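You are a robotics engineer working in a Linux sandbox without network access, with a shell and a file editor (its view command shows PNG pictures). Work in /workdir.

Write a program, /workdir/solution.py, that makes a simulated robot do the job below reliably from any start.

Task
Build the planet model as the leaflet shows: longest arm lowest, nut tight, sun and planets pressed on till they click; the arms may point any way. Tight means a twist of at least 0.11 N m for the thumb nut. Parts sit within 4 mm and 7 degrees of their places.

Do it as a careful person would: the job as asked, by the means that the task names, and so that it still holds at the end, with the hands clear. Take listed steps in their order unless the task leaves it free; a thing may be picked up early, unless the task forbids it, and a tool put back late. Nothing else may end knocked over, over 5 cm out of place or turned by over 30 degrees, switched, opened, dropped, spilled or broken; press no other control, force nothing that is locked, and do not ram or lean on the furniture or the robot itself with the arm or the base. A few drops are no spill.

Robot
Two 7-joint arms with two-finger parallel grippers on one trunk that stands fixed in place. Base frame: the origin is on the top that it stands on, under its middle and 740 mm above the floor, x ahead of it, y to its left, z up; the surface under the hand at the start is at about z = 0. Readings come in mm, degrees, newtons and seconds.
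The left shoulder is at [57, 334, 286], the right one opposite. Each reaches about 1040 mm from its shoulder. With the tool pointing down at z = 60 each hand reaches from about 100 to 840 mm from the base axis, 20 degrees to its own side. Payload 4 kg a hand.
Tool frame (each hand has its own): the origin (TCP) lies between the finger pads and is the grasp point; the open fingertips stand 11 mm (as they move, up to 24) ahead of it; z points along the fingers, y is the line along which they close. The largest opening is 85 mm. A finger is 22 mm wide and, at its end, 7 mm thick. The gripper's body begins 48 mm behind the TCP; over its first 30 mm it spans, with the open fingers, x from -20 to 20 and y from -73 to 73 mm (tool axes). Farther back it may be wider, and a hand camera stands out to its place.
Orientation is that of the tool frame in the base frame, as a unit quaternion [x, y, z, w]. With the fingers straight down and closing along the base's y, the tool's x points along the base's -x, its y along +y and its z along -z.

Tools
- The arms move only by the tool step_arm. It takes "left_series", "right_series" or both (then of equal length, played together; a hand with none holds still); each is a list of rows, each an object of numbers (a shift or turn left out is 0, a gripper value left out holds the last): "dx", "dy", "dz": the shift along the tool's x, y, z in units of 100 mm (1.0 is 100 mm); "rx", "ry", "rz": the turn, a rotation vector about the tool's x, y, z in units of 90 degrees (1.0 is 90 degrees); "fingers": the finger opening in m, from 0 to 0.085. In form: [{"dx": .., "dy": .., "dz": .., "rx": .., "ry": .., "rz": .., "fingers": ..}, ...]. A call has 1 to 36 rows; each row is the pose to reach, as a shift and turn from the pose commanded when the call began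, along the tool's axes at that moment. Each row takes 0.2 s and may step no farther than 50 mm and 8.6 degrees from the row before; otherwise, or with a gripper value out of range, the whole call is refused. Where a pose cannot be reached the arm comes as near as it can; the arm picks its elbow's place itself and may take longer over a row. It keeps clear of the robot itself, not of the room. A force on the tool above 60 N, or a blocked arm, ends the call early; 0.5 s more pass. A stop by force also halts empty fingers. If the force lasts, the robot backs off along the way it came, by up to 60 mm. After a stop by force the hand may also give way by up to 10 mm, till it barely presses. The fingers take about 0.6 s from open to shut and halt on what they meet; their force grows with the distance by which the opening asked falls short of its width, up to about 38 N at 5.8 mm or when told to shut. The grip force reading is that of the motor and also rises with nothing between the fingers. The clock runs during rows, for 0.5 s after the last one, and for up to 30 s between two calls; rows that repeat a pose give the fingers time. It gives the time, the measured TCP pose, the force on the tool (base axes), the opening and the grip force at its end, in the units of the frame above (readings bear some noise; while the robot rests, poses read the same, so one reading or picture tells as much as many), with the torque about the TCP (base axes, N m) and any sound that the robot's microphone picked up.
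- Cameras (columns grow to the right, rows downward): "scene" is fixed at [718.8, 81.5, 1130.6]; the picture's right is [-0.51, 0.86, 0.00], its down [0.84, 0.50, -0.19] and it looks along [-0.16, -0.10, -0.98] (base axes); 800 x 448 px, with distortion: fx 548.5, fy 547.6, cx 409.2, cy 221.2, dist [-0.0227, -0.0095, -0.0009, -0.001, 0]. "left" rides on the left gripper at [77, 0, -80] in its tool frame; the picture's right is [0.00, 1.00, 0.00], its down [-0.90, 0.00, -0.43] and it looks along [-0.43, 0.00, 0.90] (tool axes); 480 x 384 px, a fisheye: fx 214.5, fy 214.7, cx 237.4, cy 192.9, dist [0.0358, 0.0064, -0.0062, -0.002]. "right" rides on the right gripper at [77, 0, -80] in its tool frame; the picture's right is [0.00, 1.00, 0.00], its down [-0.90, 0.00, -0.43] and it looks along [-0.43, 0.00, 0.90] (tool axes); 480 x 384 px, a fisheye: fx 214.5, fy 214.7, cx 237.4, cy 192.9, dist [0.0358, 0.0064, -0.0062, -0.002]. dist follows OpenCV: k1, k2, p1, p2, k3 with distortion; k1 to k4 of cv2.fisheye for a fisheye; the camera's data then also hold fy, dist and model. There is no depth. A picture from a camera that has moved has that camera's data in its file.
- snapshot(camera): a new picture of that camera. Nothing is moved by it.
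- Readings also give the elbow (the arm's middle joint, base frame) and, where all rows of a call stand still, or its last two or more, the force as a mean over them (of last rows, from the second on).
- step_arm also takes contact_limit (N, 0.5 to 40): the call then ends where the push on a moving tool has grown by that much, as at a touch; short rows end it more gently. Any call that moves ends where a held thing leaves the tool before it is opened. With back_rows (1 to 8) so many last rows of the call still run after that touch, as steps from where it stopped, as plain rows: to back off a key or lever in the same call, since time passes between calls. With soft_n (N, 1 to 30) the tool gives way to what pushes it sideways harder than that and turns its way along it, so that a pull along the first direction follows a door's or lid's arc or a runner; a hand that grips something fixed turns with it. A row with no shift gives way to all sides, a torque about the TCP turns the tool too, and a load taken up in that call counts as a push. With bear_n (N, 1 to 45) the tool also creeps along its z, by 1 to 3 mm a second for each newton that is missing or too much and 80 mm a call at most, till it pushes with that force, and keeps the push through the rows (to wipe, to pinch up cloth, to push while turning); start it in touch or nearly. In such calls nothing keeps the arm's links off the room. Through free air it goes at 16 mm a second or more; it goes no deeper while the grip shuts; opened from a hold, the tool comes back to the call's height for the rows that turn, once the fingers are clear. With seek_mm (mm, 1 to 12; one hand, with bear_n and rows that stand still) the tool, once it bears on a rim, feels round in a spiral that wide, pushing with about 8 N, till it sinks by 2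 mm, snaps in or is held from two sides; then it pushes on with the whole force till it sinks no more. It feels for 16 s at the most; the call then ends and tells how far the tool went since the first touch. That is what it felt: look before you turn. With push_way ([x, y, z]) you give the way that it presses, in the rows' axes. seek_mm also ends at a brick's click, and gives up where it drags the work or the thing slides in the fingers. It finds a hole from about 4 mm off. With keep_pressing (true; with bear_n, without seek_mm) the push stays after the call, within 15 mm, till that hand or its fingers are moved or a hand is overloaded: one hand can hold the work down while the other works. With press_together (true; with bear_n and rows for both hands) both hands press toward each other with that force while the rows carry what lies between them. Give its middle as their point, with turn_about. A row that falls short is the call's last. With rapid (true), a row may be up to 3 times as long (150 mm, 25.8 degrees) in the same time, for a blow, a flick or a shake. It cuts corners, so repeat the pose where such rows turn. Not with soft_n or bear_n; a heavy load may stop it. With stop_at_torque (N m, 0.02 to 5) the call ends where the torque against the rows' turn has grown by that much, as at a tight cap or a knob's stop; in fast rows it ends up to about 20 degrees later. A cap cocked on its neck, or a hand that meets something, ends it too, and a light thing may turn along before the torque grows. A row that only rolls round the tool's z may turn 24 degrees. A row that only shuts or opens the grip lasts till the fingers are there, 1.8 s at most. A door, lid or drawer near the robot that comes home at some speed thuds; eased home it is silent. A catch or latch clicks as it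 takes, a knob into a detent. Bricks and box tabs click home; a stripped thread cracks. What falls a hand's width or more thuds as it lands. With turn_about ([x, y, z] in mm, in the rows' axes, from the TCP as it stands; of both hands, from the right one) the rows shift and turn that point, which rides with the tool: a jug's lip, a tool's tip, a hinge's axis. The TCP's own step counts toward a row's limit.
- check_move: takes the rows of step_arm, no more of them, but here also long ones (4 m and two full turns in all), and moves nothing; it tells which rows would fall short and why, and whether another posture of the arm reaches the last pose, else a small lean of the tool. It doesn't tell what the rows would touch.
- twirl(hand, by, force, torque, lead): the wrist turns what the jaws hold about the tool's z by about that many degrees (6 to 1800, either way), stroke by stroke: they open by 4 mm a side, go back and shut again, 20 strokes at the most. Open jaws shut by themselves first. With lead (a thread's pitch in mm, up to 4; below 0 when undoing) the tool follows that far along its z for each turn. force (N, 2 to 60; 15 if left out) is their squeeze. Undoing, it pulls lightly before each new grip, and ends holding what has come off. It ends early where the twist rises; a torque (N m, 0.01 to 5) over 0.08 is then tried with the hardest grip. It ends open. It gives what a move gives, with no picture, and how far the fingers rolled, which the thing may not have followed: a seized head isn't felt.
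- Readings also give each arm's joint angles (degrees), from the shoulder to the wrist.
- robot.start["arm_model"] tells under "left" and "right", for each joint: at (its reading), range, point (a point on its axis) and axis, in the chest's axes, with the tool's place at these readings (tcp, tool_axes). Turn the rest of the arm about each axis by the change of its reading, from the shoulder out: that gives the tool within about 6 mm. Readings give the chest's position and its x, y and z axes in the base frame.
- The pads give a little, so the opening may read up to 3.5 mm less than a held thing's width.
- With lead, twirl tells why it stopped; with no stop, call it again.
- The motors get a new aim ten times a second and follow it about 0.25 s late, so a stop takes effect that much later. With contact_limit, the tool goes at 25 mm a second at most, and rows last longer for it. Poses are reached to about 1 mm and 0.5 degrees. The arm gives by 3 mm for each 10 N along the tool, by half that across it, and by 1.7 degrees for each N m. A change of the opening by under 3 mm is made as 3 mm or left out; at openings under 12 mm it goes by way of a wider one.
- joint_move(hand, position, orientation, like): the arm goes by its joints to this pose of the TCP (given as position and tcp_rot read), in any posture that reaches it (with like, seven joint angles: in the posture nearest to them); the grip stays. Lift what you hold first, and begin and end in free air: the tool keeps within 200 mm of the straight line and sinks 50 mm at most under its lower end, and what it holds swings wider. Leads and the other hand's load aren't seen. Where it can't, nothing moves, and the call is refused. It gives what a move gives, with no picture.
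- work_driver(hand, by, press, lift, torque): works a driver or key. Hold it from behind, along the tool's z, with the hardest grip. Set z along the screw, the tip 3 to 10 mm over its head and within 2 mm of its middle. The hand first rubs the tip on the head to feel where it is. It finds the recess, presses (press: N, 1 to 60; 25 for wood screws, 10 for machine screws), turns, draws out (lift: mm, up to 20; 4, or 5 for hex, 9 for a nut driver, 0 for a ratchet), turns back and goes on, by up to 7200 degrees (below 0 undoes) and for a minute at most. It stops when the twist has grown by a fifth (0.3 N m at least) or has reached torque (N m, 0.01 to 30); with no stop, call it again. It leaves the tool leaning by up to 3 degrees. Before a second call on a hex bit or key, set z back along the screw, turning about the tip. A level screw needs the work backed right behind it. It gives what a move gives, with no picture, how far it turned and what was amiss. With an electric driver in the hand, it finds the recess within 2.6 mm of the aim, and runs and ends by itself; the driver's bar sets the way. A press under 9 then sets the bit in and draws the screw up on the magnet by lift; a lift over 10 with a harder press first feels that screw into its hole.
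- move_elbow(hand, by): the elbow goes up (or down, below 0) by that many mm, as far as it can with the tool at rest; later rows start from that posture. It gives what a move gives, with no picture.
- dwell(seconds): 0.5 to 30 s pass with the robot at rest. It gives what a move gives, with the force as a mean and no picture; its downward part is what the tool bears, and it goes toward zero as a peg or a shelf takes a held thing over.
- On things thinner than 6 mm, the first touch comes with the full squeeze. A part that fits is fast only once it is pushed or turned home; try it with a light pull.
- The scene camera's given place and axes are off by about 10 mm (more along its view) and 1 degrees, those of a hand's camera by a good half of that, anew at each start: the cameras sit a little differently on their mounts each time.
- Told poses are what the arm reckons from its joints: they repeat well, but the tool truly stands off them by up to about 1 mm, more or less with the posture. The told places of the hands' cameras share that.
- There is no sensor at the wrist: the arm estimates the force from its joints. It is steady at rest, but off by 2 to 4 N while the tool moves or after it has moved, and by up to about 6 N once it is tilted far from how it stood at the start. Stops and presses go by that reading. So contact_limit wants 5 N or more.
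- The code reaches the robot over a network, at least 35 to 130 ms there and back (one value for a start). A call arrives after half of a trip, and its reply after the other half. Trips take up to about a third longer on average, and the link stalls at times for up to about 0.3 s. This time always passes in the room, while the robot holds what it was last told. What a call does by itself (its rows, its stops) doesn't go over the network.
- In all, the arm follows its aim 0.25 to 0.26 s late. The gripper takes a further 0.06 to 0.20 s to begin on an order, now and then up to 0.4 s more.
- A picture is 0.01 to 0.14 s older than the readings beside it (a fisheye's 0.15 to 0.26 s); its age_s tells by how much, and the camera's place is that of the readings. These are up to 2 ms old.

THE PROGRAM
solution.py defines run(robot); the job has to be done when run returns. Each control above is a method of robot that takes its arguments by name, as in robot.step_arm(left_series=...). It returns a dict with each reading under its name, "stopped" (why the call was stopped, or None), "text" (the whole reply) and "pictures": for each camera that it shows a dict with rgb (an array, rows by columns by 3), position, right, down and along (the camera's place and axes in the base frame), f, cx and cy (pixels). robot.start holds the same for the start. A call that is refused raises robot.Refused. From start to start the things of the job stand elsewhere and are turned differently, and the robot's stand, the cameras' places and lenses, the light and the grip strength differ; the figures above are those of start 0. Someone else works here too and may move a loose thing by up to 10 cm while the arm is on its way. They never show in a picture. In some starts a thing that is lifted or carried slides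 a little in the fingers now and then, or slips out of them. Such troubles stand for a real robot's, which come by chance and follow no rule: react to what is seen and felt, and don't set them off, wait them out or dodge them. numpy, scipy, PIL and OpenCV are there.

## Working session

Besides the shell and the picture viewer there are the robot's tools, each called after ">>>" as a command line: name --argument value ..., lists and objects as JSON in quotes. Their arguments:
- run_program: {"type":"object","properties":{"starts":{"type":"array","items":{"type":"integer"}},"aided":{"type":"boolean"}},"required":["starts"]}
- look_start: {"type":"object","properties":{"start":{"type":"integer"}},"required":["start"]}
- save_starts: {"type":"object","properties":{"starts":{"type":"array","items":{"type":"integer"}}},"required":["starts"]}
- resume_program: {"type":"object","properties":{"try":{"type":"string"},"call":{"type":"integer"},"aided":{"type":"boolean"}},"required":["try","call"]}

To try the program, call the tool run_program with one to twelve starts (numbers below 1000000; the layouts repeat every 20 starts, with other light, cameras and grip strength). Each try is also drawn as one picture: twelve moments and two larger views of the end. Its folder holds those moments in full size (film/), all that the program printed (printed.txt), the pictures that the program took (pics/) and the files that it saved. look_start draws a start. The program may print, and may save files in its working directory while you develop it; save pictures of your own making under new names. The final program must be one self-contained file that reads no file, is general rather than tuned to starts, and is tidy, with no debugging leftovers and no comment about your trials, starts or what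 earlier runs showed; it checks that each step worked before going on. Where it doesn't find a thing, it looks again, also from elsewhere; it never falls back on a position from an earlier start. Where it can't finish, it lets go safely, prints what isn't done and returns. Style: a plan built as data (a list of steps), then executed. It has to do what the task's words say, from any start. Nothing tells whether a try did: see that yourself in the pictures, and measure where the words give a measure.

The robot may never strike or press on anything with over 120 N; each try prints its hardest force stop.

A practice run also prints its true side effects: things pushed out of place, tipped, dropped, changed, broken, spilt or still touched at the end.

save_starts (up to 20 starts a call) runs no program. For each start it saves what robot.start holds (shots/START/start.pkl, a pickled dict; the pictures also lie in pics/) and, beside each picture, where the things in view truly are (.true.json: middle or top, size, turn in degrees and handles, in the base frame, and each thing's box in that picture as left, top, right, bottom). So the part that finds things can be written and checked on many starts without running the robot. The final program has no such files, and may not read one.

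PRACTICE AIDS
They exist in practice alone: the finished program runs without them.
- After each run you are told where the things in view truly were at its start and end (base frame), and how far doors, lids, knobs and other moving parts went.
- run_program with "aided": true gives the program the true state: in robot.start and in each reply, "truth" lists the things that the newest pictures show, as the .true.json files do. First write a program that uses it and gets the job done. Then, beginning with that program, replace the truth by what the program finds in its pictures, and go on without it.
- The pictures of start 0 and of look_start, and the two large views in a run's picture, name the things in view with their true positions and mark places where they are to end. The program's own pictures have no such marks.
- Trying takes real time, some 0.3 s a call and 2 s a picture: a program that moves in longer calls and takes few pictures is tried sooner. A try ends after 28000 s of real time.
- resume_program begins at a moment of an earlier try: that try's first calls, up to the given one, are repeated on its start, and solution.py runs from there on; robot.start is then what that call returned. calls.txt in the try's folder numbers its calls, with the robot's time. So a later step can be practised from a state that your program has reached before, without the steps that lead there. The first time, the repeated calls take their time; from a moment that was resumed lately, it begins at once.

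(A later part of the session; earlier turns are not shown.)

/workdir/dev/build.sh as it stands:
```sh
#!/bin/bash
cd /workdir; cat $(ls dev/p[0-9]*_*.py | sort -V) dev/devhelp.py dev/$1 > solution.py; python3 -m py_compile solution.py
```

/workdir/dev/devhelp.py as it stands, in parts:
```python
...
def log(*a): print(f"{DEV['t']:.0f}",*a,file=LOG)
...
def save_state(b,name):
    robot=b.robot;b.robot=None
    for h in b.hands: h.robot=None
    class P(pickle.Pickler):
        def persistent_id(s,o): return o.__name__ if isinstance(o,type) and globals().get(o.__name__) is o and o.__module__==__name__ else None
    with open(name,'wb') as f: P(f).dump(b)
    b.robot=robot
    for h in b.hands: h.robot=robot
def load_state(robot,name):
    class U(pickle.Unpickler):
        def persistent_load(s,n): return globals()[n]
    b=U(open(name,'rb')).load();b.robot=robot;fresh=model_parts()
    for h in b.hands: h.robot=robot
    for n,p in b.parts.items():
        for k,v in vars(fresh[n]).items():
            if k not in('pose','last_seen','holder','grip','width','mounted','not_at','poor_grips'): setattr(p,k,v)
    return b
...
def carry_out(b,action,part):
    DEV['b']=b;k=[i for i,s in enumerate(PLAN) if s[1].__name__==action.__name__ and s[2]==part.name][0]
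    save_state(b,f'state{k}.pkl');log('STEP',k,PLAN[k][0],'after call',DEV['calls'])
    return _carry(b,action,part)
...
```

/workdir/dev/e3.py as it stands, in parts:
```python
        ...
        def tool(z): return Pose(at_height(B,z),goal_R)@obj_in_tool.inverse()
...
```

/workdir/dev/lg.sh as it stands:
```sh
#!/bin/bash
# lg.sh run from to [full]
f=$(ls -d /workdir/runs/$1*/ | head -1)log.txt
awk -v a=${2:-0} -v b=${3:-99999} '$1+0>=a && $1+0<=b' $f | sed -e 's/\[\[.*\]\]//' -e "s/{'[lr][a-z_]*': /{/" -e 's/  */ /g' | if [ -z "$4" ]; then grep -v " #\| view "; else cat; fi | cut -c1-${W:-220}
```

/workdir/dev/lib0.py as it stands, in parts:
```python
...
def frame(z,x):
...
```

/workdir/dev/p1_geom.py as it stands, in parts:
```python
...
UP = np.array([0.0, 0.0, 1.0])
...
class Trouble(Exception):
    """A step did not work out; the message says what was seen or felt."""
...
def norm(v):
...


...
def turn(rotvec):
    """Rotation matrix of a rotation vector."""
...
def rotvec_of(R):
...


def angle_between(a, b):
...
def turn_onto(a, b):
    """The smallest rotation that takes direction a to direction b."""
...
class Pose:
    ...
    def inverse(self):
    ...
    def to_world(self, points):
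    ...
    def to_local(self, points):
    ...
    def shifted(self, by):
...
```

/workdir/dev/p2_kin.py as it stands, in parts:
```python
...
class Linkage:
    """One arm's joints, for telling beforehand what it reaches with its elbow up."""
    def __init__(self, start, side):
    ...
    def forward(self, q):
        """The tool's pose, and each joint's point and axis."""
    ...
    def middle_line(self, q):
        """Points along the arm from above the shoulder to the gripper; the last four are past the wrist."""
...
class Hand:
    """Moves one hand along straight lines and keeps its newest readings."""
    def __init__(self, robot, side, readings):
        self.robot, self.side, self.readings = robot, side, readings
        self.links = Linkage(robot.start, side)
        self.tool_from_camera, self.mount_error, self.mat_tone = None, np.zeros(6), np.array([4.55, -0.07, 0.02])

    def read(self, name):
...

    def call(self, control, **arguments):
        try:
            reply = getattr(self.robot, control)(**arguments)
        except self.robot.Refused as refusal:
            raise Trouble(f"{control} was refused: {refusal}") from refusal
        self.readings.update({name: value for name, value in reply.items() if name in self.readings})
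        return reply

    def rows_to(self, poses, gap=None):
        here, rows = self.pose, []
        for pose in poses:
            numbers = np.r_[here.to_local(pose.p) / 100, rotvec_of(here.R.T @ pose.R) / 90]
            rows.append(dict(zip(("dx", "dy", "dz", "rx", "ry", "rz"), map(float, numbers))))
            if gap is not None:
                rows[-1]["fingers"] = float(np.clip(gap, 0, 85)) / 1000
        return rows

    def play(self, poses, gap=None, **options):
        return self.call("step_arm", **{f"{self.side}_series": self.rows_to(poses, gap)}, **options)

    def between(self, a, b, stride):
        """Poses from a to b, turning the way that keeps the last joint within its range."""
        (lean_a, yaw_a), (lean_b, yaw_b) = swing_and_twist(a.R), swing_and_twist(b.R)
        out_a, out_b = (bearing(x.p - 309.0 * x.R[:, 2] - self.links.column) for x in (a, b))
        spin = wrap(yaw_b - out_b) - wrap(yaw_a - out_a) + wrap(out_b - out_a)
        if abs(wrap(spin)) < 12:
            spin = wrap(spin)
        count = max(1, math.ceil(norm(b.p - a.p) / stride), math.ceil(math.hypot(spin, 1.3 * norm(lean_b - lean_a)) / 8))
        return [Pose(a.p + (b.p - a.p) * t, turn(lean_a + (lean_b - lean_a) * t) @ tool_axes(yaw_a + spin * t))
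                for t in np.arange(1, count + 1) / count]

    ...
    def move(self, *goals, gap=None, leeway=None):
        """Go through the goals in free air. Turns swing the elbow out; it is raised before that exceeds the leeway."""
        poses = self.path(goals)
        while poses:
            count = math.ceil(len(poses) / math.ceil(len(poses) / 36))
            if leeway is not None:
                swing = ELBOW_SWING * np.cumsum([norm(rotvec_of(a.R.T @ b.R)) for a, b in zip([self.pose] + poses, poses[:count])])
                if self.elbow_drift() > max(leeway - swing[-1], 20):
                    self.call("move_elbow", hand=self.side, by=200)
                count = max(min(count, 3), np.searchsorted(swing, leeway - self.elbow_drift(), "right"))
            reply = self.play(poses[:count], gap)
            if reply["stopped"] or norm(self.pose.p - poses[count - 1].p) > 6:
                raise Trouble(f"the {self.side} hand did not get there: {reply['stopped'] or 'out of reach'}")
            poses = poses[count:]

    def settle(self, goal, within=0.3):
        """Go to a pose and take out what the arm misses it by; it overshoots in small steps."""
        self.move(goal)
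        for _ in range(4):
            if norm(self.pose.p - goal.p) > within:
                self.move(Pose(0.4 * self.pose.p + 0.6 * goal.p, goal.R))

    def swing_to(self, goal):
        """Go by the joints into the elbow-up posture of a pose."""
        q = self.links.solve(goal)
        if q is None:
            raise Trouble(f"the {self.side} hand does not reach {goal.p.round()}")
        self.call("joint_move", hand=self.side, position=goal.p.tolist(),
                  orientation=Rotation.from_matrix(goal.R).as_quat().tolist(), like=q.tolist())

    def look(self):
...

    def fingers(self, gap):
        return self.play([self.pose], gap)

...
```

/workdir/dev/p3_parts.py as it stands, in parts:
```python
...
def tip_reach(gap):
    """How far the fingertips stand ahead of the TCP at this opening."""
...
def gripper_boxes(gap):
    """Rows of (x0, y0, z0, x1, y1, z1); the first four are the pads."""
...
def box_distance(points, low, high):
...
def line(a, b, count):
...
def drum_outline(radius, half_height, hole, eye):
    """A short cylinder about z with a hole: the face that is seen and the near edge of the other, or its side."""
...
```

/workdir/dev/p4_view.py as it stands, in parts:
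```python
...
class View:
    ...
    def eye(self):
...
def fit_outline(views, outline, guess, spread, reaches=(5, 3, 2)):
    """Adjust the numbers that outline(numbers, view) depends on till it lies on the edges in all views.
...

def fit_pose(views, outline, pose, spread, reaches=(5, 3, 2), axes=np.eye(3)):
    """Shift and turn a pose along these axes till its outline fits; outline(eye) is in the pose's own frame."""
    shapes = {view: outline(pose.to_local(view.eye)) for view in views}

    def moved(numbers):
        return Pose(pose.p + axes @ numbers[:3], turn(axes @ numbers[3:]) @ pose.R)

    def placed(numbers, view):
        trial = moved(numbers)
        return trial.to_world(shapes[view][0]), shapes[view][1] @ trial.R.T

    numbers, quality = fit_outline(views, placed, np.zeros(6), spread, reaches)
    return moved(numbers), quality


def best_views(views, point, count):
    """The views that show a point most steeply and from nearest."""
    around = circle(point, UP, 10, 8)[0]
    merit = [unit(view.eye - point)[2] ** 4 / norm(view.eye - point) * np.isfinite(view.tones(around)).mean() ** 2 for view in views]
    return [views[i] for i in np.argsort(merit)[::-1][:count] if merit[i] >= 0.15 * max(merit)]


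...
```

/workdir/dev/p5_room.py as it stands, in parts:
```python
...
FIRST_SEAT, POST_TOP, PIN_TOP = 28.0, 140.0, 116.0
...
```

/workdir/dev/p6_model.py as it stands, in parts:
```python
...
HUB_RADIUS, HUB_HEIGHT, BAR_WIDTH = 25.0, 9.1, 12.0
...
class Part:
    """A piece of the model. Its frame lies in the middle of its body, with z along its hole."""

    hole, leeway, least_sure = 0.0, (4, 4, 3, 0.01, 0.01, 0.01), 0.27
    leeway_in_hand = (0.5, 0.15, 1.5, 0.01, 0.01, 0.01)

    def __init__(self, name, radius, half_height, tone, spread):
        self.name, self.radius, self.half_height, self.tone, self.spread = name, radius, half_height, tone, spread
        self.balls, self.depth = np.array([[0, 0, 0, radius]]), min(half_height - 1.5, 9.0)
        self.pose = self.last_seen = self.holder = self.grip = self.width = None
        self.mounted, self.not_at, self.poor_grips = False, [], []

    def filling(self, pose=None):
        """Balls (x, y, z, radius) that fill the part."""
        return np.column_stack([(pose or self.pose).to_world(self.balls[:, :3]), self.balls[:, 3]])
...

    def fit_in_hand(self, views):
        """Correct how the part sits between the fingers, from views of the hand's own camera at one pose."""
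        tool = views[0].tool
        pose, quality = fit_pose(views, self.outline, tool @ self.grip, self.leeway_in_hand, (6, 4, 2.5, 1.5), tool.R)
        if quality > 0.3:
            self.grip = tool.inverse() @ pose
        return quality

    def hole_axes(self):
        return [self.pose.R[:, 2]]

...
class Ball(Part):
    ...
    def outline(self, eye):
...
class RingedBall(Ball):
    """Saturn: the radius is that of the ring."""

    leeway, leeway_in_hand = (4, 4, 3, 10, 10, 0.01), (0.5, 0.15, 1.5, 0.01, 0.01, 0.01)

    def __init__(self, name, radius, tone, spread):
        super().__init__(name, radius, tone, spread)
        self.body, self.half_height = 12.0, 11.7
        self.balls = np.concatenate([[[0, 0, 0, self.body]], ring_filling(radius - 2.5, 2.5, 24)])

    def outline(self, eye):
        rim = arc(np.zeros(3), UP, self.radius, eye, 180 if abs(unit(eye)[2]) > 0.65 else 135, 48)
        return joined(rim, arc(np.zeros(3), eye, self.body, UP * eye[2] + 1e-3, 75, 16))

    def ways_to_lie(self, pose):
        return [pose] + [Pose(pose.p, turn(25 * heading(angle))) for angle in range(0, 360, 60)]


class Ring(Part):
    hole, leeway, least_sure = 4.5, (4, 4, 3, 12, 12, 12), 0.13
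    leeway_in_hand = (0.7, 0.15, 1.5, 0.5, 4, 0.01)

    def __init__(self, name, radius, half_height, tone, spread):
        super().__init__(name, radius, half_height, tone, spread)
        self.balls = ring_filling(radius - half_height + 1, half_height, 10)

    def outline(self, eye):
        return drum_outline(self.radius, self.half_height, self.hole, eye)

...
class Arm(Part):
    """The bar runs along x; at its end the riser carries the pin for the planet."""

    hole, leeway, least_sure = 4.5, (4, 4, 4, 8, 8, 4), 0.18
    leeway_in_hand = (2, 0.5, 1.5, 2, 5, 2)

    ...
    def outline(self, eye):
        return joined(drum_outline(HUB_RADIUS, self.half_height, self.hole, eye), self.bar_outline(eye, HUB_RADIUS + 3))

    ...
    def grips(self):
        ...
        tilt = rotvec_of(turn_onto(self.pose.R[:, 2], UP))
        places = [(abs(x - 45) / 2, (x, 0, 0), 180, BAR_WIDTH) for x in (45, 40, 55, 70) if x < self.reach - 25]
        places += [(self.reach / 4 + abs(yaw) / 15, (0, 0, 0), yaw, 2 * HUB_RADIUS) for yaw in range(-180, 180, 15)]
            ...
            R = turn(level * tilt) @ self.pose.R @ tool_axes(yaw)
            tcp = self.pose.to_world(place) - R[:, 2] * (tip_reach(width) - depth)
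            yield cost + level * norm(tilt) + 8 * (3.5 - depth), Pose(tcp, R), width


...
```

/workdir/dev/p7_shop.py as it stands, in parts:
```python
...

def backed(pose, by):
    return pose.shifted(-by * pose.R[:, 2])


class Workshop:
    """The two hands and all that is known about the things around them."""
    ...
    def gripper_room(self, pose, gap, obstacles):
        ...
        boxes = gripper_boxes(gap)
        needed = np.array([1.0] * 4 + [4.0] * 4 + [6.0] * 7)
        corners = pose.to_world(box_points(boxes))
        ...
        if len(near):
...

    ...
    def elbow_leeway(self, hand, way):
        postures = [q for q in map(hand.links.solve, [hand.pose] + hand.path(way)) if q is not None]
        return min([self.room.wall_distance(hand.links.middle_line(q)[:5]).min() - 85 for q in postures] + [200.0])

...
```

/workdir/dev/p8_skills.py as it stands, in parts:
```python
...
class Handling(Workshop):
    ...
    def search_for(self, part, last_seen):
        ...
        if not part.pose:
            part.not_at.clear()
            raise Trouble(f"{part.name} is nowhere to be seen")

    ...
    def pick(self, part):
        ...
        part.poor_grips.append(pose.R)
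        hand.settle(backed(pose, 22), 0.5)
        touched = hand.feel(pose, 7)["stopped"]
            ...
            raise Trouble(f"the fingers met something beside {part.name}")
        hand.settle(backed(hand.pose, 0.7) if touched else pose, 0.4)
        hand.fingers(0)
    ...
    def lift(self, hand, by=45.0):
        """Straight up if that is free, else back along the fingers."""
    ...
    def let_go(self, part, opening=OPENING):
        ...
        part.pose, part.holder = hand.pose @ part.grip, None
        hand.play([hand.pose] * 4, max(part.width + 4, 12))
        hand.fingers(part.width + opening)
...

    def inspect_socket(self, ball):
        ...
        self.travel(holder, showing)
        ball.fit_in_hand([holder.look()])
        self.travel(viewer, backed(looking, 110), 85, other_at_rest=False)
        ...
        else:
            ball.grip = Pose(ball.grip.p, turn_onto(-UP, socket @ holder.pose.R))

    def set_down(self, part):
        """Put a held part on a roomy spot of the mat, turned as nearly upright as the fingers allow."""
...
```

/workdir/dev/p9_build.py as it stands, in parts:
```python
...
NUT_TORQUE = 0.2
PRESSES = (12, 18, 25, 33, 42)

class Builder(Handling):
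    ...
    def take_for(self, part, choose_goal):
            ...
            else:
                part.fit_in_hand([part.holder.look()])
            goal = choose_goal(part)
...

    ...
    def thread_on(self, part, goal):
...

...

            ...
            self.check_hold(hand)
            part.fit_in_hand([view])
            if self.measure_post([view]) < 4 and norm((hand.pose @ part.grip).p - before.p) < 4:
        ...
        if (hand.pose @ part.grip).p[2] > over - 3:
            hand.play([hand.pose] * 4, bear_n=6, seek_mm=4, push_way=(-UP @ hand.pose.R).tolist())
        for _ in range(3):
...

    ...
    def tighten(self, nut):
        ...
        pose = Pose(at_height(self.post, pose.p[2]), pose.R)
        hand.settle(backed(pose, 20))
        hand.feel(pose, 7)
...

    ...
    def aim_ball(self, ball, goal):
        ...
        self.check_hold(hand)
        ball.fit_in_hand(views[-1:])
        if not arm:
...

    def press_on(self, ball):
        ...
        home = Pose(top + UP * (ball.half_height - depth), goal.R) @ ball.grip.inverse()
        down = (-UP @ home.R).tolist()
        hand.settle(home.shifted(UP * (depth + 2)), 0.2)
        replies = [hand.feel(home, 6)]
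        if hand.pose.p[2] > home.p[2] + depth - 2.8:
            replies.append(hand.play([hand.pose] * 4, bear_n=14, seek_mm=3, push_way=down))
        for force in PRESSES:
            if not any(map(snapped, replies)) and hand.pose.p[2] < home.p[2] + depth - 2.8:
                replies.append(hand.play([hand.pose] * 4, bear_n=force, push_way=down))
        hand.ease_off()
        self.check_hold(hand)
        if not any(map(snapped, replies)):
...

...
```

```bash
cd /workdir/dev && python3 - <<'E'
def sub(f,*pairs):
    s=open(f).read()
    for a,b in pairs:
        assert s.count(a)==1,(f,a,s.count(a))
        s=s.replace(a,b)
    open(f,'w').write(s)
open('sub.py','w').write('''def sub(f,*pairs):
    f='/workdir/dev/'+f;s=open(f).read()
    for a,b in pairs:
        assert s.count(a)==1,(f,a,s.count(a))
        s=s.replace(a,b)
    open(f,'w').write(s)
def between(f,a,b,new):
    f='/workdir/dev/'+f;s=open(f).read();assert s.count(a)==1,(f,a,s.count(a));i=s.index(a);j=s.index(b,i+1) if b else len(s)
    open(f,'w').write(s[:i]+new+s[j:])
''')
from sub import *
between('p2_kin.py','    def call(self','    def between','''    def call(self, control, **arguments):
        try:
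            reply = getattr(self.robot, control)(**arguments)
        except self.robot.Refused as refusal:
            raise Trouble(f"{control} was refused: {refusal}") from refusal
        self.readings.update({name: value for name, value in reply.items() if name in self.readings})
        if "hand" in arguments:
            self.aim = self.pose
        return reply

    def play(self, poses, gap=None, **options):
        """Rows count from the pose last commanded; the aim, our reckoning of it, is drawn towards the readings."""
        rows = []
        for pose in poses:
            numbers = np.r_[self.aim.to_local(pose.p) / 100, rotvec_of(self.aim.R.T @ pose.R) / 90].round(6)
            rows.append(dict(zip(("dx", "dy", "dz", "rx", "ry", "rz"), map(float, numbers))))
            if gap is not None:
                rows[-1]["fingers"] = float(np.clip(gap, 0, 85)) / 1000
        reply = self.call("step_arm", **{f"{self.side}_series": rows}, **options)
        last, now = poses[-1], self.pose
        if reply["stopped"] or "bear_n" in options or norm(now.p - last.p) > 1.5:
            self.aim = now
        else:
            self.aim = Pose(last.p + 0.35 * (now.p - last.p), turn(0.35 * rotvec_of(now.R @ last.R.T)) @ last.R)
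        return reply

''')
between('p2_kin.py','    def settle','    def swing_to','''    def settle(self, goal, within=0.5):
        """Go to a pose exactly. The joints stick in small steps, so a miss is mended by coming in anew."""
        self.move(goal)
        for _ in range(3):
            if norm((self.pose.p - goal.p) * (1, 1, 0.5)) > within:
                self.move(backed(goal, 4), goal)

''')
between('p2_kin.py','    def fingers',None,'''    def fingers(self, gap, rows=1):
        return self.play([self.aim] * rows, gap)

    def feel(self, goal, limit):
        """Go slowly towards a pose until something pushes back."""
        return self.play(self.between(self.aim, goal, max(4.0, norm(goal.p - self.aim.p) / 34)), contact_limit=limit)

    def bear_down(self, force, **options):
        return self.play([self.aim] * 4, bear_n=force, push_way=(-UP @ self.aim.R).tolist(), **options)

    def ease_off(self):
        """Rise till the tool no longer bears down on anything."""
        for _ in range(8):
            force = self.read("ft_force")[2]
            if force > 3.5:
                self.play([self.aim.shifted(UP * 0.35 * (force - 1))] * 2)
                self.aim = self.pose
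''')
sub('p2_kin.py',("        self.links = Linkage(robot.start, side)\n","        self.links, self.aim = Linkage(robot.start, side), self.pose\n"),
 ("max(leeway - swing[-1], 20)","max(leeway - swing[-1], 35)"))
sub('p7_shop.py',('''def backed(pose, by):
    return pose.shifted(-by * pose.R[:, 2])


''',''),("hand.links.middle_line(q)[:5]).min() - 85","hand.links.forward(q)[1][3]) - 85"),
("[6.0] * 7)","[4.5] * 7)"))
s=open('p1_geom.py').read()+'''

def backed(pose, by):
    return pose.shifted(-by * pose.R[:, 2])
'''
open('p1_geom.py','w').write(s)
sub('p8_skills.py',("hand.play([hand.pose] * 4, max(part.width + 4, 12))","hand.fingers(max(part.width + 4, 12), 4)"),
("hand.settle(backed(pose, 22), 0.5)","hand.move(backed(pose, 22))"),
("hand.settle(backed(hand.pose, 0.7) if touched else pose, 0.4)","hand.settle(backed(hand.pose, 0.7) if touched else pose, 0.7)"),
("        part.not_at.clear()\n        self.lift(hand)","        part.taken = part.grip.p\n        part.not_at.clear()\n        self.lift(hand)"))
sub('p9_build.py',("hand.play([hand.pose] * 4, bear_n=6, seek_mm=4, push_way=(-UP @ hand.pose.R).tolist())","hand.bear_down(6, seek_mm=4)"),
("        down = (-UP @ home.R).tolist()\n",""),("UP * (depth + 2)), 0.2)","UP * (depth + 2)), 0.3)"),
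("hand.play([hand.pose] * 4, bear_n=14, seek_mm=3, push_way=down)","hand.bear_down(14, seek_mm=3)"),
("hand.play([hand.pose] * 4, bear_n=force, push_way=down)","hand.bear_down(force)"),
("hand.settle(backed(pose, 20))","hand.move(backed(pose, 20))"))
between('p4_view.py','def fit_pose','def best_views','''def fit_pose(views, outline, pose, spread, reaches=(5, 3, 2), axes=np.eye(3)):
    """Shift and turn a pose along these axes till its outline fits; outline(eye) is in the pose's own frame.

    A seventh spread tells by how many per cent the outline may seem too large or too small."""
    shapes = {view: outline(pose.to_local(view.eye)) for view in views}

    def moved(numbers):
        return Pose(pose.p + axes @ numbers[:3], turn(axes @ numbers[3:6]) @ pose.R)

    def placed(numbers, view):
        trial = moved(numbers)
        return trial.to_world(shapes[view][0] * (1 + numbers[6:].sum() / 100)), shapes[view][1] @ trial.R.T

    numbers, quality = fit_outline(views, placed, np.zeros(len(spread)), spread, reaches)
    return moved(numbers), quality


''')
between('p6_model.py','    def fit_in_hand','    def hole_axes','''    def fit_in_hand(self, view):
        """Correct how the part sits between the fingers: near where it was taken, unless it has slid."""
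        guess, spread = view.tool @ Pose(self.taken, self.grip.R), np.r_[self.leeway_in_hand, 30 / self.radius]
        pose, quality = fit_pose([view], self.outline, guess, spread, (5, 3, 2, 1.5), view.tool.R)
        if quality < 0.55 or norm(pose.p - guess.p) > 1.3:
            tries = [fit_pose([view], self.outline, guess.shifted(view.tool.R[:, 2] * slid), spread * (2.5, 1, 4, 1, 1, 1, 1),
                              (7, 4, 2.5, 1.5), view.tool.R) for slid in (0, 5)]
            pose, quality = max(tries + [(pose, quality - 0.03)], key=lambda entry: entry[1])
            if quality > 0.3:
                self.taken = view.tool.to_local(pose.p)
        if quality > 0.3:
            self.grip = view.tool.inverse() @ pose
        return quality

''')
sub('p6_model.py',("leeway_in_hand = (0.5, 0.15, 1.5, 0.01, 0.01, 0.01)\n\n    def __init__(self, name, radius, half","leeway_in_hand = (0.5, 0.15, 0.7, 0.01, 0.01, 0.01)\n\n    def __init__(self, name, radius, half"),
("    leeway, leeway_in_hand = (4, 4, 3, 10, 10, 0.01), (0.5, 0.15, 1.5, 0.01, 0.01, 0.01)","    leeway = (4, 4, 3, 10, 10, 0.01)"),
("(0.7, 0.15, 1.5, 0.5, 4, 0.01)","(0.6, 0.15, 0.8, 0.5, 4, 0.01)"),("(2, 0.5, 1.5, 2, 5, 2)","(0.7, 0.5, 1.0, 2, 5, 2)"),
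("self.grip = self.width = None","self.grip = self.taken = self.width = None"),
("drum_outline(HUB_RADIUS, self.half_height, self.hole, eye)","drum_outline(HUB_RADIUS - 0.25, self.half_height - 0.3, self.hole, eye)"),
("(abs(x - 45) / 2, (x, 0, 0), 180, BAR_WIDTH) for x in (45, 40, 55, 70) if x < self.reach - 25]","(abs(x - 48) / 2, (x, 0, 0), 180, BAR_WIDTH) for x in (48, 40, 55, 70) if x < self.reach - 24]"),
('''            tcp = self.pose.to_world(place) - R[:, 2] * (tip_reach(width) - depth)
            yield cost + level * norm(tilt) + 8 * (3.5 - depth), Pose(tcp, R), width
''','''            tool, boxes = Pose(self.pose.to_world(place) - R[:, 2] * (tip_reach(width) - depth), R), gripper_boxes(width)
            meets_post = box_distance(tool.to_local(post)[:, None], boxes[:, :3], boxes[:, 3:]).min() < 8.5
            yield cost + level * norm(tilt) + 8 * (3.5 - depth) + 60 * meets_post, tool, width
'''),
("        places = [(abs","        post = self.pose.to_world(line((0, 0, 0), UP * (POST_TOP - self.seat), 25)[0])\n        places = [(abs"))
sub('p8_skills.py',("ball.fit_in_hand([holder.look()])","ball.fit_in_hand(holder.look())"))
sub('p9_build.py',("part.fit_in_hand([part.holder.look()])","part.fit_in_hand(part.holder.look())"),("part.fit_in_hand([view])","part.fit_in_hand(view)"),("ball.fit_in_hand(views[-1:])","ball.fit_in_hand(views[-1])"))
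sub('devhelp.py',("    for h in b.hands: h.robot=robot\n    for n,p","    for h in b.hands: h.robot=robot;h.aim=getattr(h,'aim',h.pose)\n    for n,p"),("'width','mounted'","'width','taken','mounted'"))
E
echo '["024_start0",11,19]' > resume.json; ./build.sh e0.py
```

```text
(no output)
```

>>> resume_program --try "024_start0" --call 546 --aided true

```text
start 0: the program crashed; ended at 1343 s after 361 calls; force stops 0; side effects: jupiter is still touched; picture: runs/027_start0/film.png
truly, at the start (base frame, mm): planet model base middle [480.0, -20.0, 74.0], turned 90.0 degrees; planet arm middle [379.0, -285.0, 52.0], turned 90.0 degrees; planet arm middle [437.0, -251.0, 47.0], turned -90.0 degrees; planet arm middle [458.0, -476.0, 43.0], turned -88.0 degrees; planet arm middle [553.0, -219.0, 38.0], turned -90.0 degrees; planet arm middle [611.0, -341.0, 34.0], turned 90.0 degrees; planet arm middle [367.0, 196.0, 29.0], turned 126.0 degrees; planet arm middle [355.0, 361.0, 25.0], turned -177.0 degrees; planet arm middle [660.0, -85.0, 18.0], turned 75.0 degrees; brass collar middle [521.0, 395.0, 10.0], turned -6.0 degrees; model neptune ball middle [408.0, 306.0, 18.0], turned 17.0 degrees; model uranus ball middle [580.0, 107.0, 18.0], turned -58.0 degrees; model saturn ball middle [466.0, 228.0, 20.0], turned 94.0 degrees; model jupiter ball middle [640.0, 140.0, 23.0], turned -119.0 degrees; model mars ball middle [309.0, -83.0, 7.0], turned 132.0 degrees; model earth ball middle [367.0, -100.0, 17.0], turned 157.0 degrees
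truly, at the end (base frame, mm): planet model base middle [480.0, -20.0, 74.0], turned 90.0 degrees; planet arm middle [509.0, 68.0, 72.0], turned 72.0 degrees; planet arm middle [461.0, -99.0, 76.0], turned -104.0 degrees; planet arm middle [425.0, 15.0, 81.0], turned 147.0 degrees; planet arm middle [495.0, -66.0, 85.0], turned -73.0 degrees; planet arm middle [444.0, -13.0, 90.0], turned 169.0 degrees; planet arm middle [478.0, 7.0, 94.0], turned 95.0 degrees; planet arm middle [497.0, -24.0, 99.0], turned -12.0 degrees; planet arm middle [474.0, -26.0, 103.0], turned -138.0 degrees; brass collar middle [480.0, -20.0, 106.0], turned 168.0 degrees; model neptune ball middle [408.0, 306.0, 18.0], turned 17.0 degrees; model uranus ball middle [580.0, 107.0, 18.0], turned -58.0 degrees; model saturn ball middle [466.0, 228.0, 20.0], turned 94.0 degrees; model jupiter ball middle [516.0, -132.0, 196.0], turned -3.0 degrees; model mars ball middle [390.0, -3.0, 117.0], turned 146.0 degrees; model earth ball middle [474.0, 52.0, 119.0], turned -65.0 degrees
900   again: Mercury has been moved
1340   again: the left hand did not get there: out of reach
Traceback (most recent call last):
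  File "solution.py", line 1726, in carry_out
    action(builder, part)
    ~~~~~~^^^^^^^^^^^^^^^
  File "solution.py", line 1685, in press_on
    hand.move(hand.pose.shifted(UP * (depth + 16)))
    ~~~~~~~~~^^^^^^^^^^^^^^^^^^^^^^^^^^^^^^^^^^^^^^
  File "solution.py", line 268, in move
    raise Trouble(f"the {self.side} hand did not get there: {reply['stopped'] or 'out of reach'}")
<run_path>.Trouble: the left hand did not get there: out of reach

During handling of the above exception, another exception occurred:

Traceback (most recent call last):
  File "solution.py", line 1849, in run
    if robot.start.get('t',0)>5: resume(robot)
                                 ~~~~~~^^^^^^^
  File "solution.py", line 1857, in resume
    if not carry_out(b,action,b.parts[name]): print('not done',words);break
           ~~~~~~~~~^^^^^^^^^^^^^^^^^^^^^^^^
  File "solution.py", line 1841, in carry_out
    return _carry(b,action,part)
  File "solution.py", line 1730, in carry_out
    builder.recover()
    ~~~~~~~~~~~~~~~^^
  File "solution.py", line 1700, in recover
    self.lift(hand, min(CARRY_HEIGHT - hand.pose.p[2], 110))
    ~~~~~~~~~^^^^^^^^^^^^^^^^^^^^^^^^^^^^^^^^^^^^^^^^^^^^^^^
  File "solution.py", line 1380, in lift
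    hand.move(*next((way for way in ways if self.is_free(hand, way, hand.gap, True)), ways[1]))
    ~~~~~~~~~^^^^^^^^^^^^^^^^^^^^^^^^^^^^^^^^^^^^^^^^^^^^^^^^^^^^^^^^^^^^^^^^^^^^^^^^^^^^^^^^^^
  File "solution.py", line 268, in move
    raise Trouble(f"the {self.side} hand did not get there: {reply['stopped'] or 'out of reach'}")
<run_path>.Trouble: the left hand did not get there: out of reach
```

```bash
cd /workdir/dev; ./lg.sh 027 0 9999 | grep -v "choose_grasp\|> \|best_goal\|keys" | cut -c1-170 | head -70;  ./lg.sh 027 1290 9999 f | grep "#" | tail -22
```

```text
0 STEP 11 press Mercury on after call 0
896 search Mercury scores 0.93 0.37 0.33 q 0.71 <[521.8 230.3 13. ] tilt0@-33 x@0>
900 PRINT again: Mercury has been moved
916 search Mercury scores 0.88 0.44 0.41 q 0.84 <[579.2 219.4 14.7] tilt0@-83 x@-0>
932 search Mercury scores 0.88 0.41 0.37 q 0.68 <[579.7 218.7 12.4] tilt0@-71 x@0>
1002 STEP 12 press Venus on after call 93
1018 search Venus scores 0.93 0.58 0.56 q 0.75 <[596.8 301.8 18.7] tilt0@-32 x@-0>
1082 STEP 13 press Earth on after call 156
1104 search Earth scores 0.96 0.30 0.24 q 0.91 <[367. -99.9 18.3] tilt0@-148 x@0>
1175 STEP 14 press Mars on after call 227
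1186 search Mars scores 0.92 q 0.76 <[308.9 -82.8 8.5] tilt0@53 x@0>
1246 STEP 15 press Jupiter on after call 288
1256 search Jupiter scores 0.92 q 0.88 <[639.9 139.2 23.9] tilt0@-148 x@-0>
1340 PRINT again: the left hand did not get there: out of reach
1342 Traceback (most recent call last):
 File "solution.py", line 1726, in carry_out
 action(builder, part)
 ~~~~~~^^^^^^^^^^^^^^^
 File "solution.py", line 1685, in press_on
 hand.move(hand.pose.shifted(UP * (depth + 16)))
 ~~~~~~~~~^^^^^^^^^^^^^^^^^^^^^^^^^^^^^^^^^^^^^^
 File "solution.py", line 268, in move
 raise Trouble(f"the {self.side} hand did not get there: {reply['stopped'] or 'out of reach'}")
<run_path>.Trouble: the left hand did not get there: out of reach

During handling of the above exception, another exception occurred:

Traceback (most recent call last):
 File "solution.py", line 1849, in run
 if robot.start.get('t',0)>5: resume(robot)
 ~~~~~~^^^^^^^
 File "solution.py", line 1857, in resume
 if not carry_out(b,action,b.parts[name]): print('not done',words);break
 ~~~~~~~~~^^^^^^^^^^^^^^^^^^^^^^^^
 File "solution.py", line 1841, in carry_out
 return _carry(b,action,part)
 File "solution.py", line 1730, in carry_out
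 builder.recover()
 ~~~~~~~~~~~~~~~^^
 File "solution.py", line 1700, in recover
 self.lift(hand, min(CARRY_HEIGHT - hand.pose.p[2], 110))
 ~~~~~~~~~^^^^^^^^^^^^^^^^^^^^^^^^^^^^^^^^^^^^^^^^^^^^^^^
 File "solution.py", line 1380, in lift
 hand.move(*next((way for way in ways if self.is_free(hand, way, hand.gap, True)), ways[1]))
 ~~~~~~~~~^^^^^^^^^^^^^^^^^^^^^^^^^^^^^^^^^^^^^^^^^^^^^^^^^^^^^^^^^^^^^^^^^^^^^^^^^^^^^^^^^^
 File "solution.py", line 268, in move
 raise Trouble(f"the {self.side} hand did not get there: {reply['stopped'] or 'out of reach'}")
<run_path>.Trouble: the left hand did not get there: out of reach

1312 #337 l step_ {2} p=[ 516. -130.1 160.5] F=[-1.4 -0.6 0.1] gap=29.7 [] [ 53 52 21 54 -19 74 -137] dr48 wall213
1315 #340 l step_ {1} p=[ 514.4 -129.8 148.9] F=[ 0. -0.3 0.1] gap=29.7 [] [ 53 52 21 56 -19 72 -137] dr50 wall211
1316 #341 l step_ {2} p=[ 514.3 -129.9 148.4] F=[-1.9 -0.2 1. ] gap=29.7 [] [ 53 52 21 56 -19 72 -137] dr50 wall211
1316 #342 l step_ {2} p=[ 514.3 -129.8 148.1] F=[-1.3 0.3 0.8] gap=29.7 [] [ 53 52 21 56 -19 72 -137] dr50 wall211
1318 #343 l step_ {2} p=[ 514.5 -130. 147.9] F=[-1.8 -0.4 1. ] gap=29.7 [] [ 53 52 21 56 -19 72 -137] dr50 wall211
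1319 #344 l step_ {3, 'contact': 6} p=[ 515.2 -131.3 143.3] F=[ 1.3 -2.3 4.7] gap=29.7 [] [ 53 52 20 56 -19 71 -136] dr49 wall213
1324 #345 l step_ {4, 'bear_n': 14, 'push_wa': 3, 'seek_mm': 3} p=[ 515.3 -130.3 138.8] F=[-2.6 1.8 4.7] gap=29.7 ['the left tool went since the first touch: [0.1, 1.0, -4.2]', 'stopped in row 4 (left hand): it sank and 
1326 #346 l step_ {4, 'bear_n': 12, 'push_wa': 3} p=[ 515.7 -130.4 137.3] F=[-3. 2.7 10.5] gap=29.7 [] [ 53 53 21 56 -19 71 -136] dr50 wall214
1327 #347 l step_ {4, 'bear_n': 18, 'push_wa': 3} p=[ 516.9 -130.5 135.3] F=[-4.2 3.8 16.7] gap=29.7 [] [ 53 53 21 57 -19 70 -136] dr50 wall214
1329 #348 l step_ {4, 'bear_n': 25, 'push_wa': 3} p=[ 517.4 -131.1 133.6] F=[-4.4 5.3 23.4] gap=29.7 [] [ 53 53 21 57 -19 70 -136] dr50 wall214
1330 #349 l step_ {4, 'bear_n': 33, 'push_wa': 3} p=[ 518.5 -134.4 130.8] F=[-2.5 0.9 30.9] gap=29.7 [] [ 53 53 20 57 -20 68 -136] dr50 wall214
1331 #350 l step_ {4, 'bear_n': 42, 'push_wa': 3} p=[ 519.2 -138.9 127. ] F=[-2. -0.9 36.9] gap=29.7 [] [ 53 53 20 58 -20 67 -136] dr50 wall214
1332 #351 l step_ {2} p=[ 519.2 -133.8 130.5] F=[-1.7 0.8 28. ] gap=29.7 ['heard: snap'] [ 53 53 20 58 -20 68 -136] dr50 wall215
1333 #352 l step_ {2} p=[ 518.6 -132.2 131.9] F=[-0.9 2.8 19.4] gap=29.7 [] [ 53 53 20 58 -20 69 -136] dr49 wall215
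1334 #353 l step_ {2} p=[ 517.9 -131.8 133.3] F=[-0.2 0.7 12.5] gap=29.7 [] [ 53 53 20 57 -20 69 -136] dr50 wall214
1335 #354 l step_ {2} p=[ 517.2 -131.5 134.4] F=[ 1. -0.9 8.5] gap=29.7 [] [ 53 53 20 57 -20 69 -136] dr51 wall213
1336 #355 l step_ {2} p=[ 517. -131.4 134.9] F=[ 0.2 -0.1 6.3] gap=29.7 [] [ 53 53 20 57 -20 70 -136] dr50 wall214
1337 #356 l step_ {2} p=[ 516.6 -131.5 135.1] F=[ 0.4 -0.6 4.8] gap=29.7 [] [ 53 53 20 57 -20 70 -136] dr50 wall214
1338 #357 l step_ {2} p=[ 516.3 -131.5 135.3] F=[ 0.2 -0.6 3.9] gap=29.7 [] [ 53 53 20 57 -20 70 -136] dr50 wall214
1339 #358 l step_ {2} p=[ 515.3 -131.8 135.8] F=[ 1. -1.5 3.4] gap=29.7 [] [ 53 53 20 57 -19 70 -136] dr50 wall213
1340 #359 l step_ {1} p=[ 513.5 -127. 145.9] F=[ -2.3 4.2 -12.4] gap=29.7 [] [ 53 52 21 56 -19 73 -137] dr49 wall213
1342 #361 l step_ {2} p=[ 514.9 -131.1 211.3] F=[-0.6 0.3 0.9] gap=29.7 ['heard: pop'] [ 52 50 21 48 -18 82 -138] dr44 wall212
```

```bash
cd /workdir/dev; ./lg.sh 027 0 9999 | grep "fit_in\|aim_ball.*->\|find_socket\|inspect_socket.*->\|confirm.*->\|pick.*->" | cut -c1-170 | head -70;  ./lg.sh 027 0 1290 f | grep -A3 "'contact': 6\|bear_n" | grep "#" | sed 's/the force on the tool.*//; s/\[ *-\?[0-9]* -\?[0-9]* -\?[0-9]* .*dr.*//'| cut -c1-200; ls ../runs/027_start0/film
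```

```text
896 = find_socket Mercury [v0 v1] -> None 0.11 (0.0s)
932 = find_socket Mercury [v5 v6] -> None 0.14 (0.0s)
941 = pick Mercury -> None <[-0.1 -0. 19.3] tilt180@18 x@90>14.4 (1.4s)
955 = fit_in_hand Mercury v8 -> 0.70 <[-0.5 -0. 18.7] tilt180@18 x@90> (0.0s)
966 = find_socket Mercury [v9] -> [ 0.02 -1. -0.08] 1.22 (0.0s)
966 = inspect_socket Mercury -> None <[-0.5 -0. 18.7] tilt175@173 x@166> (0.3s)
985 = fit_in_hand Mercury v11 -> 0.77 <[-0.4 -0. 18.8] tilt175@173 x@166> (0.0s)
985 = aim_ball Mercury <[454.2 -44.8 117. ] tilt0@0 x@-120> -> [453.84 -45.96 116.19] [0.74 [-0.4 -1.13 0.19]] (0.3s)
1002 = confirm Mercury left -> None [0.96 1.00]true[ 467. -110. 140.] tilt6 yaw125.0 (0.0s)
1018 = find_socket Venus [v13 v14] -> None 0.11 (0.0s)
1026 = pick Venus -> None <[ 0.4 0. 17.4] tilt180@19 x@90>17.1 (0.6s)
1042 = fit_in_hand Venus v16 -> 0.81 <[ 0.7 -0. 17.8] tilt180@19 x@90> (0.0s)
1051 = find_socket Venus [v17] -> [ 0.01 -0.98 -0.19] 1.05 (0.0s)
1051 = inspect_socket Venus -> None <[ 0.7 -0. 17.8] tilt179@26 x@-127> (0.3s)
1068 = fit_in_hand Venus v19 -> 0.76 <[ 0.7 -0. 17.9] tilt179@26 x@-127> (0.0s)
1068 = aim_ball Venus <[533.3 -29.2 118.3] tilt0@0 x@-60> -> [533.1 -29.04 115.87] [0.76 [-0.21 0.16 -0.13]] (0.2s)
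1082 = confirm Venus left -> None [1.00 1.00]true[533. -29. 118.] tilt0 yaw101.0 (0.0s)
1104 = find_socket Earth [v21 v22] -> None 0.07 (0.0s)
1112 = pick Earth -> None <[-0.1 -0. 16.3] tilt180@-158 x@135>18.3 (0.6s)
1119 = fit_in_hand Earth v24 -> 0.73 <[-0.2 -0. 16.2] tilt180@-158 x@135> (0.0s)
1132 = find_socket Earth [v25] -> [-0.02 1. -0.07] 1.44 (0.0s)
1132 = inspect_socket Earth -> None <[-0.2 -0. 16.2] tilt174@174 x@167> (0.3s)
1152 = fit_in_hand Earth v27 -> 0.62 <[-0.2 0. 16.2] tilt174@174 x@167> (0.0s)
1152 = aim_ball Earth <[471.2 52.6 119. ] tilt0@0 x@110> -> [470.37 51.93 116.22] [0.78 [-0.87 -0.71 0.22]] (0.3s)
1175 = confirm Earth right -> None [0.98 1.00]true[471. 52. 119.] tilt0 yaw-63.0 (0.0s)
1186 = find_socket Mars [v29 v30] -> None 0.14 (0.0s)
1195 = pick Mars -> None <[ 0.3 0. 18.2] tilt180@-161 x@-15>15.9 (0.7s)
1204 = fit_in_hand Mars v32 -> 0.84 <[ 0.2 0. 18.2] tilt180@-161 x@-15> (0.0s)
1214 = find_socket Mars [v33] -> [-0.01 1. -0.06] 1.54 (0.0s)
1214 = inspect_socket Mars -> None <[ 0.2 0. 18.2] tilt173@173 x@165> (0.3s)
1231 = fit_in_hand Mars v35 -> 0.84 <[ 0.3 0. 18.2] tilt173@173 x@165> (0.0s)
1231 = aim_ball Mars <[389.3 -5.4 117.5] tilt0@0 x@-170> -> [389.94 -5.38 115.8 ] [0.77 [ 0.67 0.05 -0.2 ]] (0.2s)
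1246 = confirm Mars right -> None [0.95 1.00]true[390. -5. 117.] tilt0 yaw147.0 (0.0s)
1256 = find_socket Jupiter [v37 v38] -> None 0.10 (0.0s)
1265 = pick Jupiter -> None <[-0.2 0. 14.6] tilt180@38 x@-15>29.7 (0.6s)
1274 = fit_in_hand Jupiter v40 -> 0.89 <[-0.1 -0. 14.8] tilt180@38 x@-15> (0.0s)
1288 = find_socket Jupiter [v41] -> [ 0. -0.99 -0.11] 1.28 (0.0s)
1288 = inspect_socket Jupiter -> None <[-0.1 -0. 14.8] tilt177@176 x@172> (0.3s)
1313 = fit_in_hand Jupiter v43 -> 0.85 <[-0.1 -0. 14.9] tilt177@176 x@172> (0.0s)
1313 = aim_ball Jupiter <[ 516. -130.1 125. ] tilt0@0 x@-70> -> [ 515.01 -131. 115.96] [0.80 [-0.97 -0.86 -0.04]] (0.3s)
990 #81 l step_ {3, 'contact': 6} p=[454.5 -44.3 135.9] F=[ 0.1 -1. -0.2] gap=14.4 [] 
991 #82 l step_ {4, 'bear_n': 12, 'push_wa': 3} p=[455. -45.4 133.5] F=[-3.6 0.7 11.4] gap=14.4 [] 
992 #83 l step_ {4, 'bear_n': 18, 'push_wa': 3} p=[455.5 -45.9 133.3] F=[-5.1 1.8 18. ] gap=14.4 [] 
994 #84 l step_ {4, 'bear_n': 25, 'push_wa': 3} p=[455.8 -46.6 132.2] F=[-4.7 0.8 23.7] gap=14.4 ['heard: snap'] 
995 #85 l step_ {2} p=[455.8 -46.3 132.5] F=[-1.4 -1.6 11. ] gap=14.4 [] 
996 #86 l step_ {2} p=[455.8 -46.1 132.7] F=[ 0. -1.1 6.1] gap=14.4 [] 
996 #87 l step_ {2} p=[455.8 -45.1 133. ] F=[ 0.1 -1. 4.5] gap=14.4 [] 
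1071 #146 l step_ {3, 'contact': 6} p=[534.2 -30. 137.6] F=[-1.7 0.5 2.7] gap=17.1 [] 
1072 #147 l step_ {4, 'bear_n': 12, 'push_wa': 3} p=[534.6 -30. 136.5] F=[-3.3 0.6 11.5] gap=17.1 [] 
1074 #148 l step_ {4, 'bear_n': 18, 'push_wa': 3} p=[534.5 -30. 135.1] F=[-4.3 1.2 17.2] gap=17.1 ['heard: snap'] 
1074 #149 l step_ {2} p=[534.4 -30. 135.3] F=[-2.4 0. 10.3] gap=17.1 [] 
1076 #150 l step_ {2} p=[534.3 -29.9 135.7] F=[-1.4 -0.8 6.2] gap=17.1 [] 
1076 #151 l step_ {2} p=[534.2 -29.9 135.8] F=[-1.6 -0.4 3.4] gap=17.1 [] 
1157 #214 r step_ {3, 'contact': 6} p=[471.2 51. 141.2] F=[0.2 1.5 0.9] gap=18.3 ['stopped in row 3 (right hand): 
1162 #215 r step_ {4, 'bear_n': 14, 'push_wa': 3, 'seek_mm': 3} p=[471. 50. 135.1] F=[-1. -0.2 1.2] gap=18.3 ['the right tool went since the first touch: [0.1, -2.0, -4.9]', 'stopped in row 4 (right h
1163 #216 r step_ {4, 'bear_n': 12, 'push_wa': 3} p=[472.2 50.5 133.7] F=[-2.1 -1.8 11.4] gap=18.3 [] 
1165 #217 r step_ {4, 'bear_n': 18, 'push_wa': 3} p=[473.3 51.1 132.6] F=[-2.3 -1.9 16.6] gap=18.3 [] 
1166 #218 r step_ {4, 'bear_n': 25, 'push_wa': 3} p=[473.9 51.9 131. ] F=[-2.8 -2.9 24.7] gap=18.3 ['heard: snap'] 
1167 #219 r step_ {2} p=[473.5 51.7 131.9] F=[ 0.3 -0.8 13.3] gap=18.3 [] 
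1168 #220 r step_ {2} p=[472.9 51.3 132.1] F=[ 0.9 -0.5 6.8] gap=18.3 [] 
1169 #221 r step_ {2} p=[472.5 51.1 132.4] F=[ 1.1 -0.3 4.3] gap=18.3 [] 
1232 #275 r step_ {2, 'contact': 6} p=[391.2 -5.2 136. ] F=[0. 1.1 2.5] gap=15.9 [] 
1234 #276 r step_ {4, 'bear_n': 12, 'push_wa': 3} p=[390.7 -4.6 133.5] F=[-2.6 0.4 9.8] gap=15.9 [] 
1235 #277 r step_ {4, 'bear_n': 18, 'push_wa': 3} p=[390.5 -3.9 132.6] F=[-4.7 0.3 17.8] gap=15.9 [] 
1236 #278 r step_ {4, 'bear_n': 25, 'push_wa': 3} p=[390.5 -2.7 131.4] F=[-6.9 0.2 23.7] gap=15.9 [] 
1238 #279 r step_ {4, 'bear_n': 33, 'push_wa': 3} p=[390.9 -1.7 127.2] F=[-7.6 1.3 27.4] gap=15.6 ['heard: snap'] 
1239 #280 r step_ {2} p=[391.2 -3. 128.3] F=[-4.2 2.1 12.9] gap=15.6 [] 
1240 #281 r step_ {2} p=[391.3 -3.7 129.3] F=[-1.5 2.9 6.1] gap=15.6 [] 
1241 #282 r step_ {2} p=[391.3 -4.4 129.5] F=[-1. 2.8 3.8] gap=15.6 [] 
00_882s.png
01_929s.png
02_979s.png
03_979s.png
04_1032s.png
05_1087s.png
06_1145s.png
07_1206s.png
08_1272s.png
09_1272s.png
10_1339s.png
11_1343s.png
```

```bash
cd /workdir/dev; sed -n '545,549p;833,836p' ../runs/027_start0/calls.txt | cut -c1-150; python3 - <<'E'
from sub import *
sub('devhelp.py',("    return r\nHand.call=call","""    if ('bear_n' in k or k.get('contact_limit')==6) and r.get('truth') and DEV.get('part'):
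        T=DEV['truth'];n=DEV['part']
        log('       truth',*[(m[-8:],T[m]['centre'],T[m]['tilt'],T[m]['yaw']) for m in ('planet model base',n,n+' arm') if m in T])
    return r
Hand.call=call"""),("    DEV['b']=b;k=","    DEV['b']=b;DEV['part']=part.name;k="))
sub('p8_skills.py',("""        else:
            ball.grip = Pose(ball.grip.p, turn_onto(-UP, socket @ holder.pose.R))
""","""        elif angle_between(socket @ holder.pose.R, -ball.grip.R[:, 2]) > 12 or not ball.stood_upright:
            ball.grip = Pose(ball.grip.p, turn_onto(-UP, socket @ holder.pose.R))
"""),("        part.taken = part.grip.p\n","        part.taken, part.stood_upright = part.grip.p, part.pose.R[2, 2] > 0.97\n"))
sub('p9_build.py',("PRESSES = (12, 18, 25, 33, 42)","PRESSES = (9, 12, 15, 18, 21, 24, 28, 33)"),("        hand.ease_off()\n","        replies += hand.ease_off()\n"))
sub('p2_kin.py',("        for _ in range(8):\n            force","        replies = []\n        for _ in range(8):\n            force"),("                self.play([self.aim.shifted(UP * 0.35 * (force - 1))] * 2)\n                self.aim = self.pose\n","                replies.append(self.play([self.aim.shifted(UP * 0.35 * (force - 1))] * 2))\n                self.aim = self.pose\n        return replies\n"))
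E
echo '["027_start0",15,19]' > resume.json; ./build.sh e0.py
```

```text
545 881.9 s dwell
546 881.9 s snapshot
547 885.5 s step_arm
548 888.3 s step_arm
549 890.2 s step_arm
833 1246.1 s dwell
834 1246.1 s snapshot
835 1249.2 s step_arm
836 1252.8 s step_arm
```

>>> resume_program --try "027_start0" --call 834 --aided true

```text
start 0: the program ran to its end; ended at 1647 s after 326 calls; force stops 0; side effects: none; picture: runs/028_start0/film.png
truly, at the start (base frame, mm): planet model base middle [480.0, -20.0, 74.0], turned 90.0 degrees; planet arm middle [379.0, -285.0, 52.0], turned 90.0 degrees; planet arm middle [437.0, -251.0, 47.0], turned -90.0 degrees; planet arm middle [458.0, -476.0, 43.0], turned -88.0 degrees; planet arm middle [553.0, -219.0, 38.0], turned -90.0 degrees; planet arm middle [611.0, -341.0, 34.0], turned 90.0 degrees; planet arm middle [367.0, 196.0, 29.0], turned 126.0 degrees; planet arm middle [355.0, 361.0, 25.0], turned -177.0 degrees; planet arm middle [660.0, -85.0, 18.0], turned 75.0 degrees; brass collar middle [521.0, 395.0, 10.0], turned -6.0 degrees; model neptune ball middle [408.0, 306.0, 18.0], turned 17.0 degrees; model uranus ball middle [580.0, 107.0, 18.0], turned -58.0 degrees; model saturn ball middle [466.0, 228.0, 20.0], turned 94.0 degrees; model jupiter ball middle [640.0, 140.0, 23.0], turned -119.0 degrees; model mars ball middle [309.0, -83.0, 7.0], turned 132.0 degrees; model earth ball middle [367.0, -100.0, 17.0], turned 157.0 degrees
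truly, at the end (base frame, mm): planet model base middle [480.0, -20.0, 74.0], turned 90.0 degrees; planet arm middle [510.0, 68.0, 72.0], turned 72.0 degrees; planet arm middle [460.0, -99.0, 76.0], turned -104.0 degrees; planet arm middle [425.0, 15.0, 81.0], turned 147.0 degrees; planet arm middle [495.0, -67.0, 85.0], turned -73.0 degrees; planet arm middle [444.0, -14.0, 90.0], turned 170.0 degrees; planet arm middle [478.0, 6.0, 94.0], turned 96.0 degrees; planet arm middle [498.0, -24.0, 99.0], turned -11.0 degrees; planet arm middle [474.0, -26.0, 103.0], turned -137.0 degrees; brass collar middle [480.0, -20.0, 106.0], turned 171.0 degrees; model neptune ball middle [545.0, 174.0, 120.0], turned -33.0 degrees; model uranus ball middle [435.0, -196.0, 120.0], turned -38.0 degrees; model saturn ball middle [354.0, 61.0, 122.0], turned -13.0 degrees; model jupiter ball middle [515.0, -131.0, 125.0], turned 0.0 degrees; model mars ball middle [390.0, -5.0, 117.0], turned 147.0 degrees; model earth ball middle [473.0, 52.0, 119.0], turned -64.0 degrees
1647 end 326 calls 40 views
```

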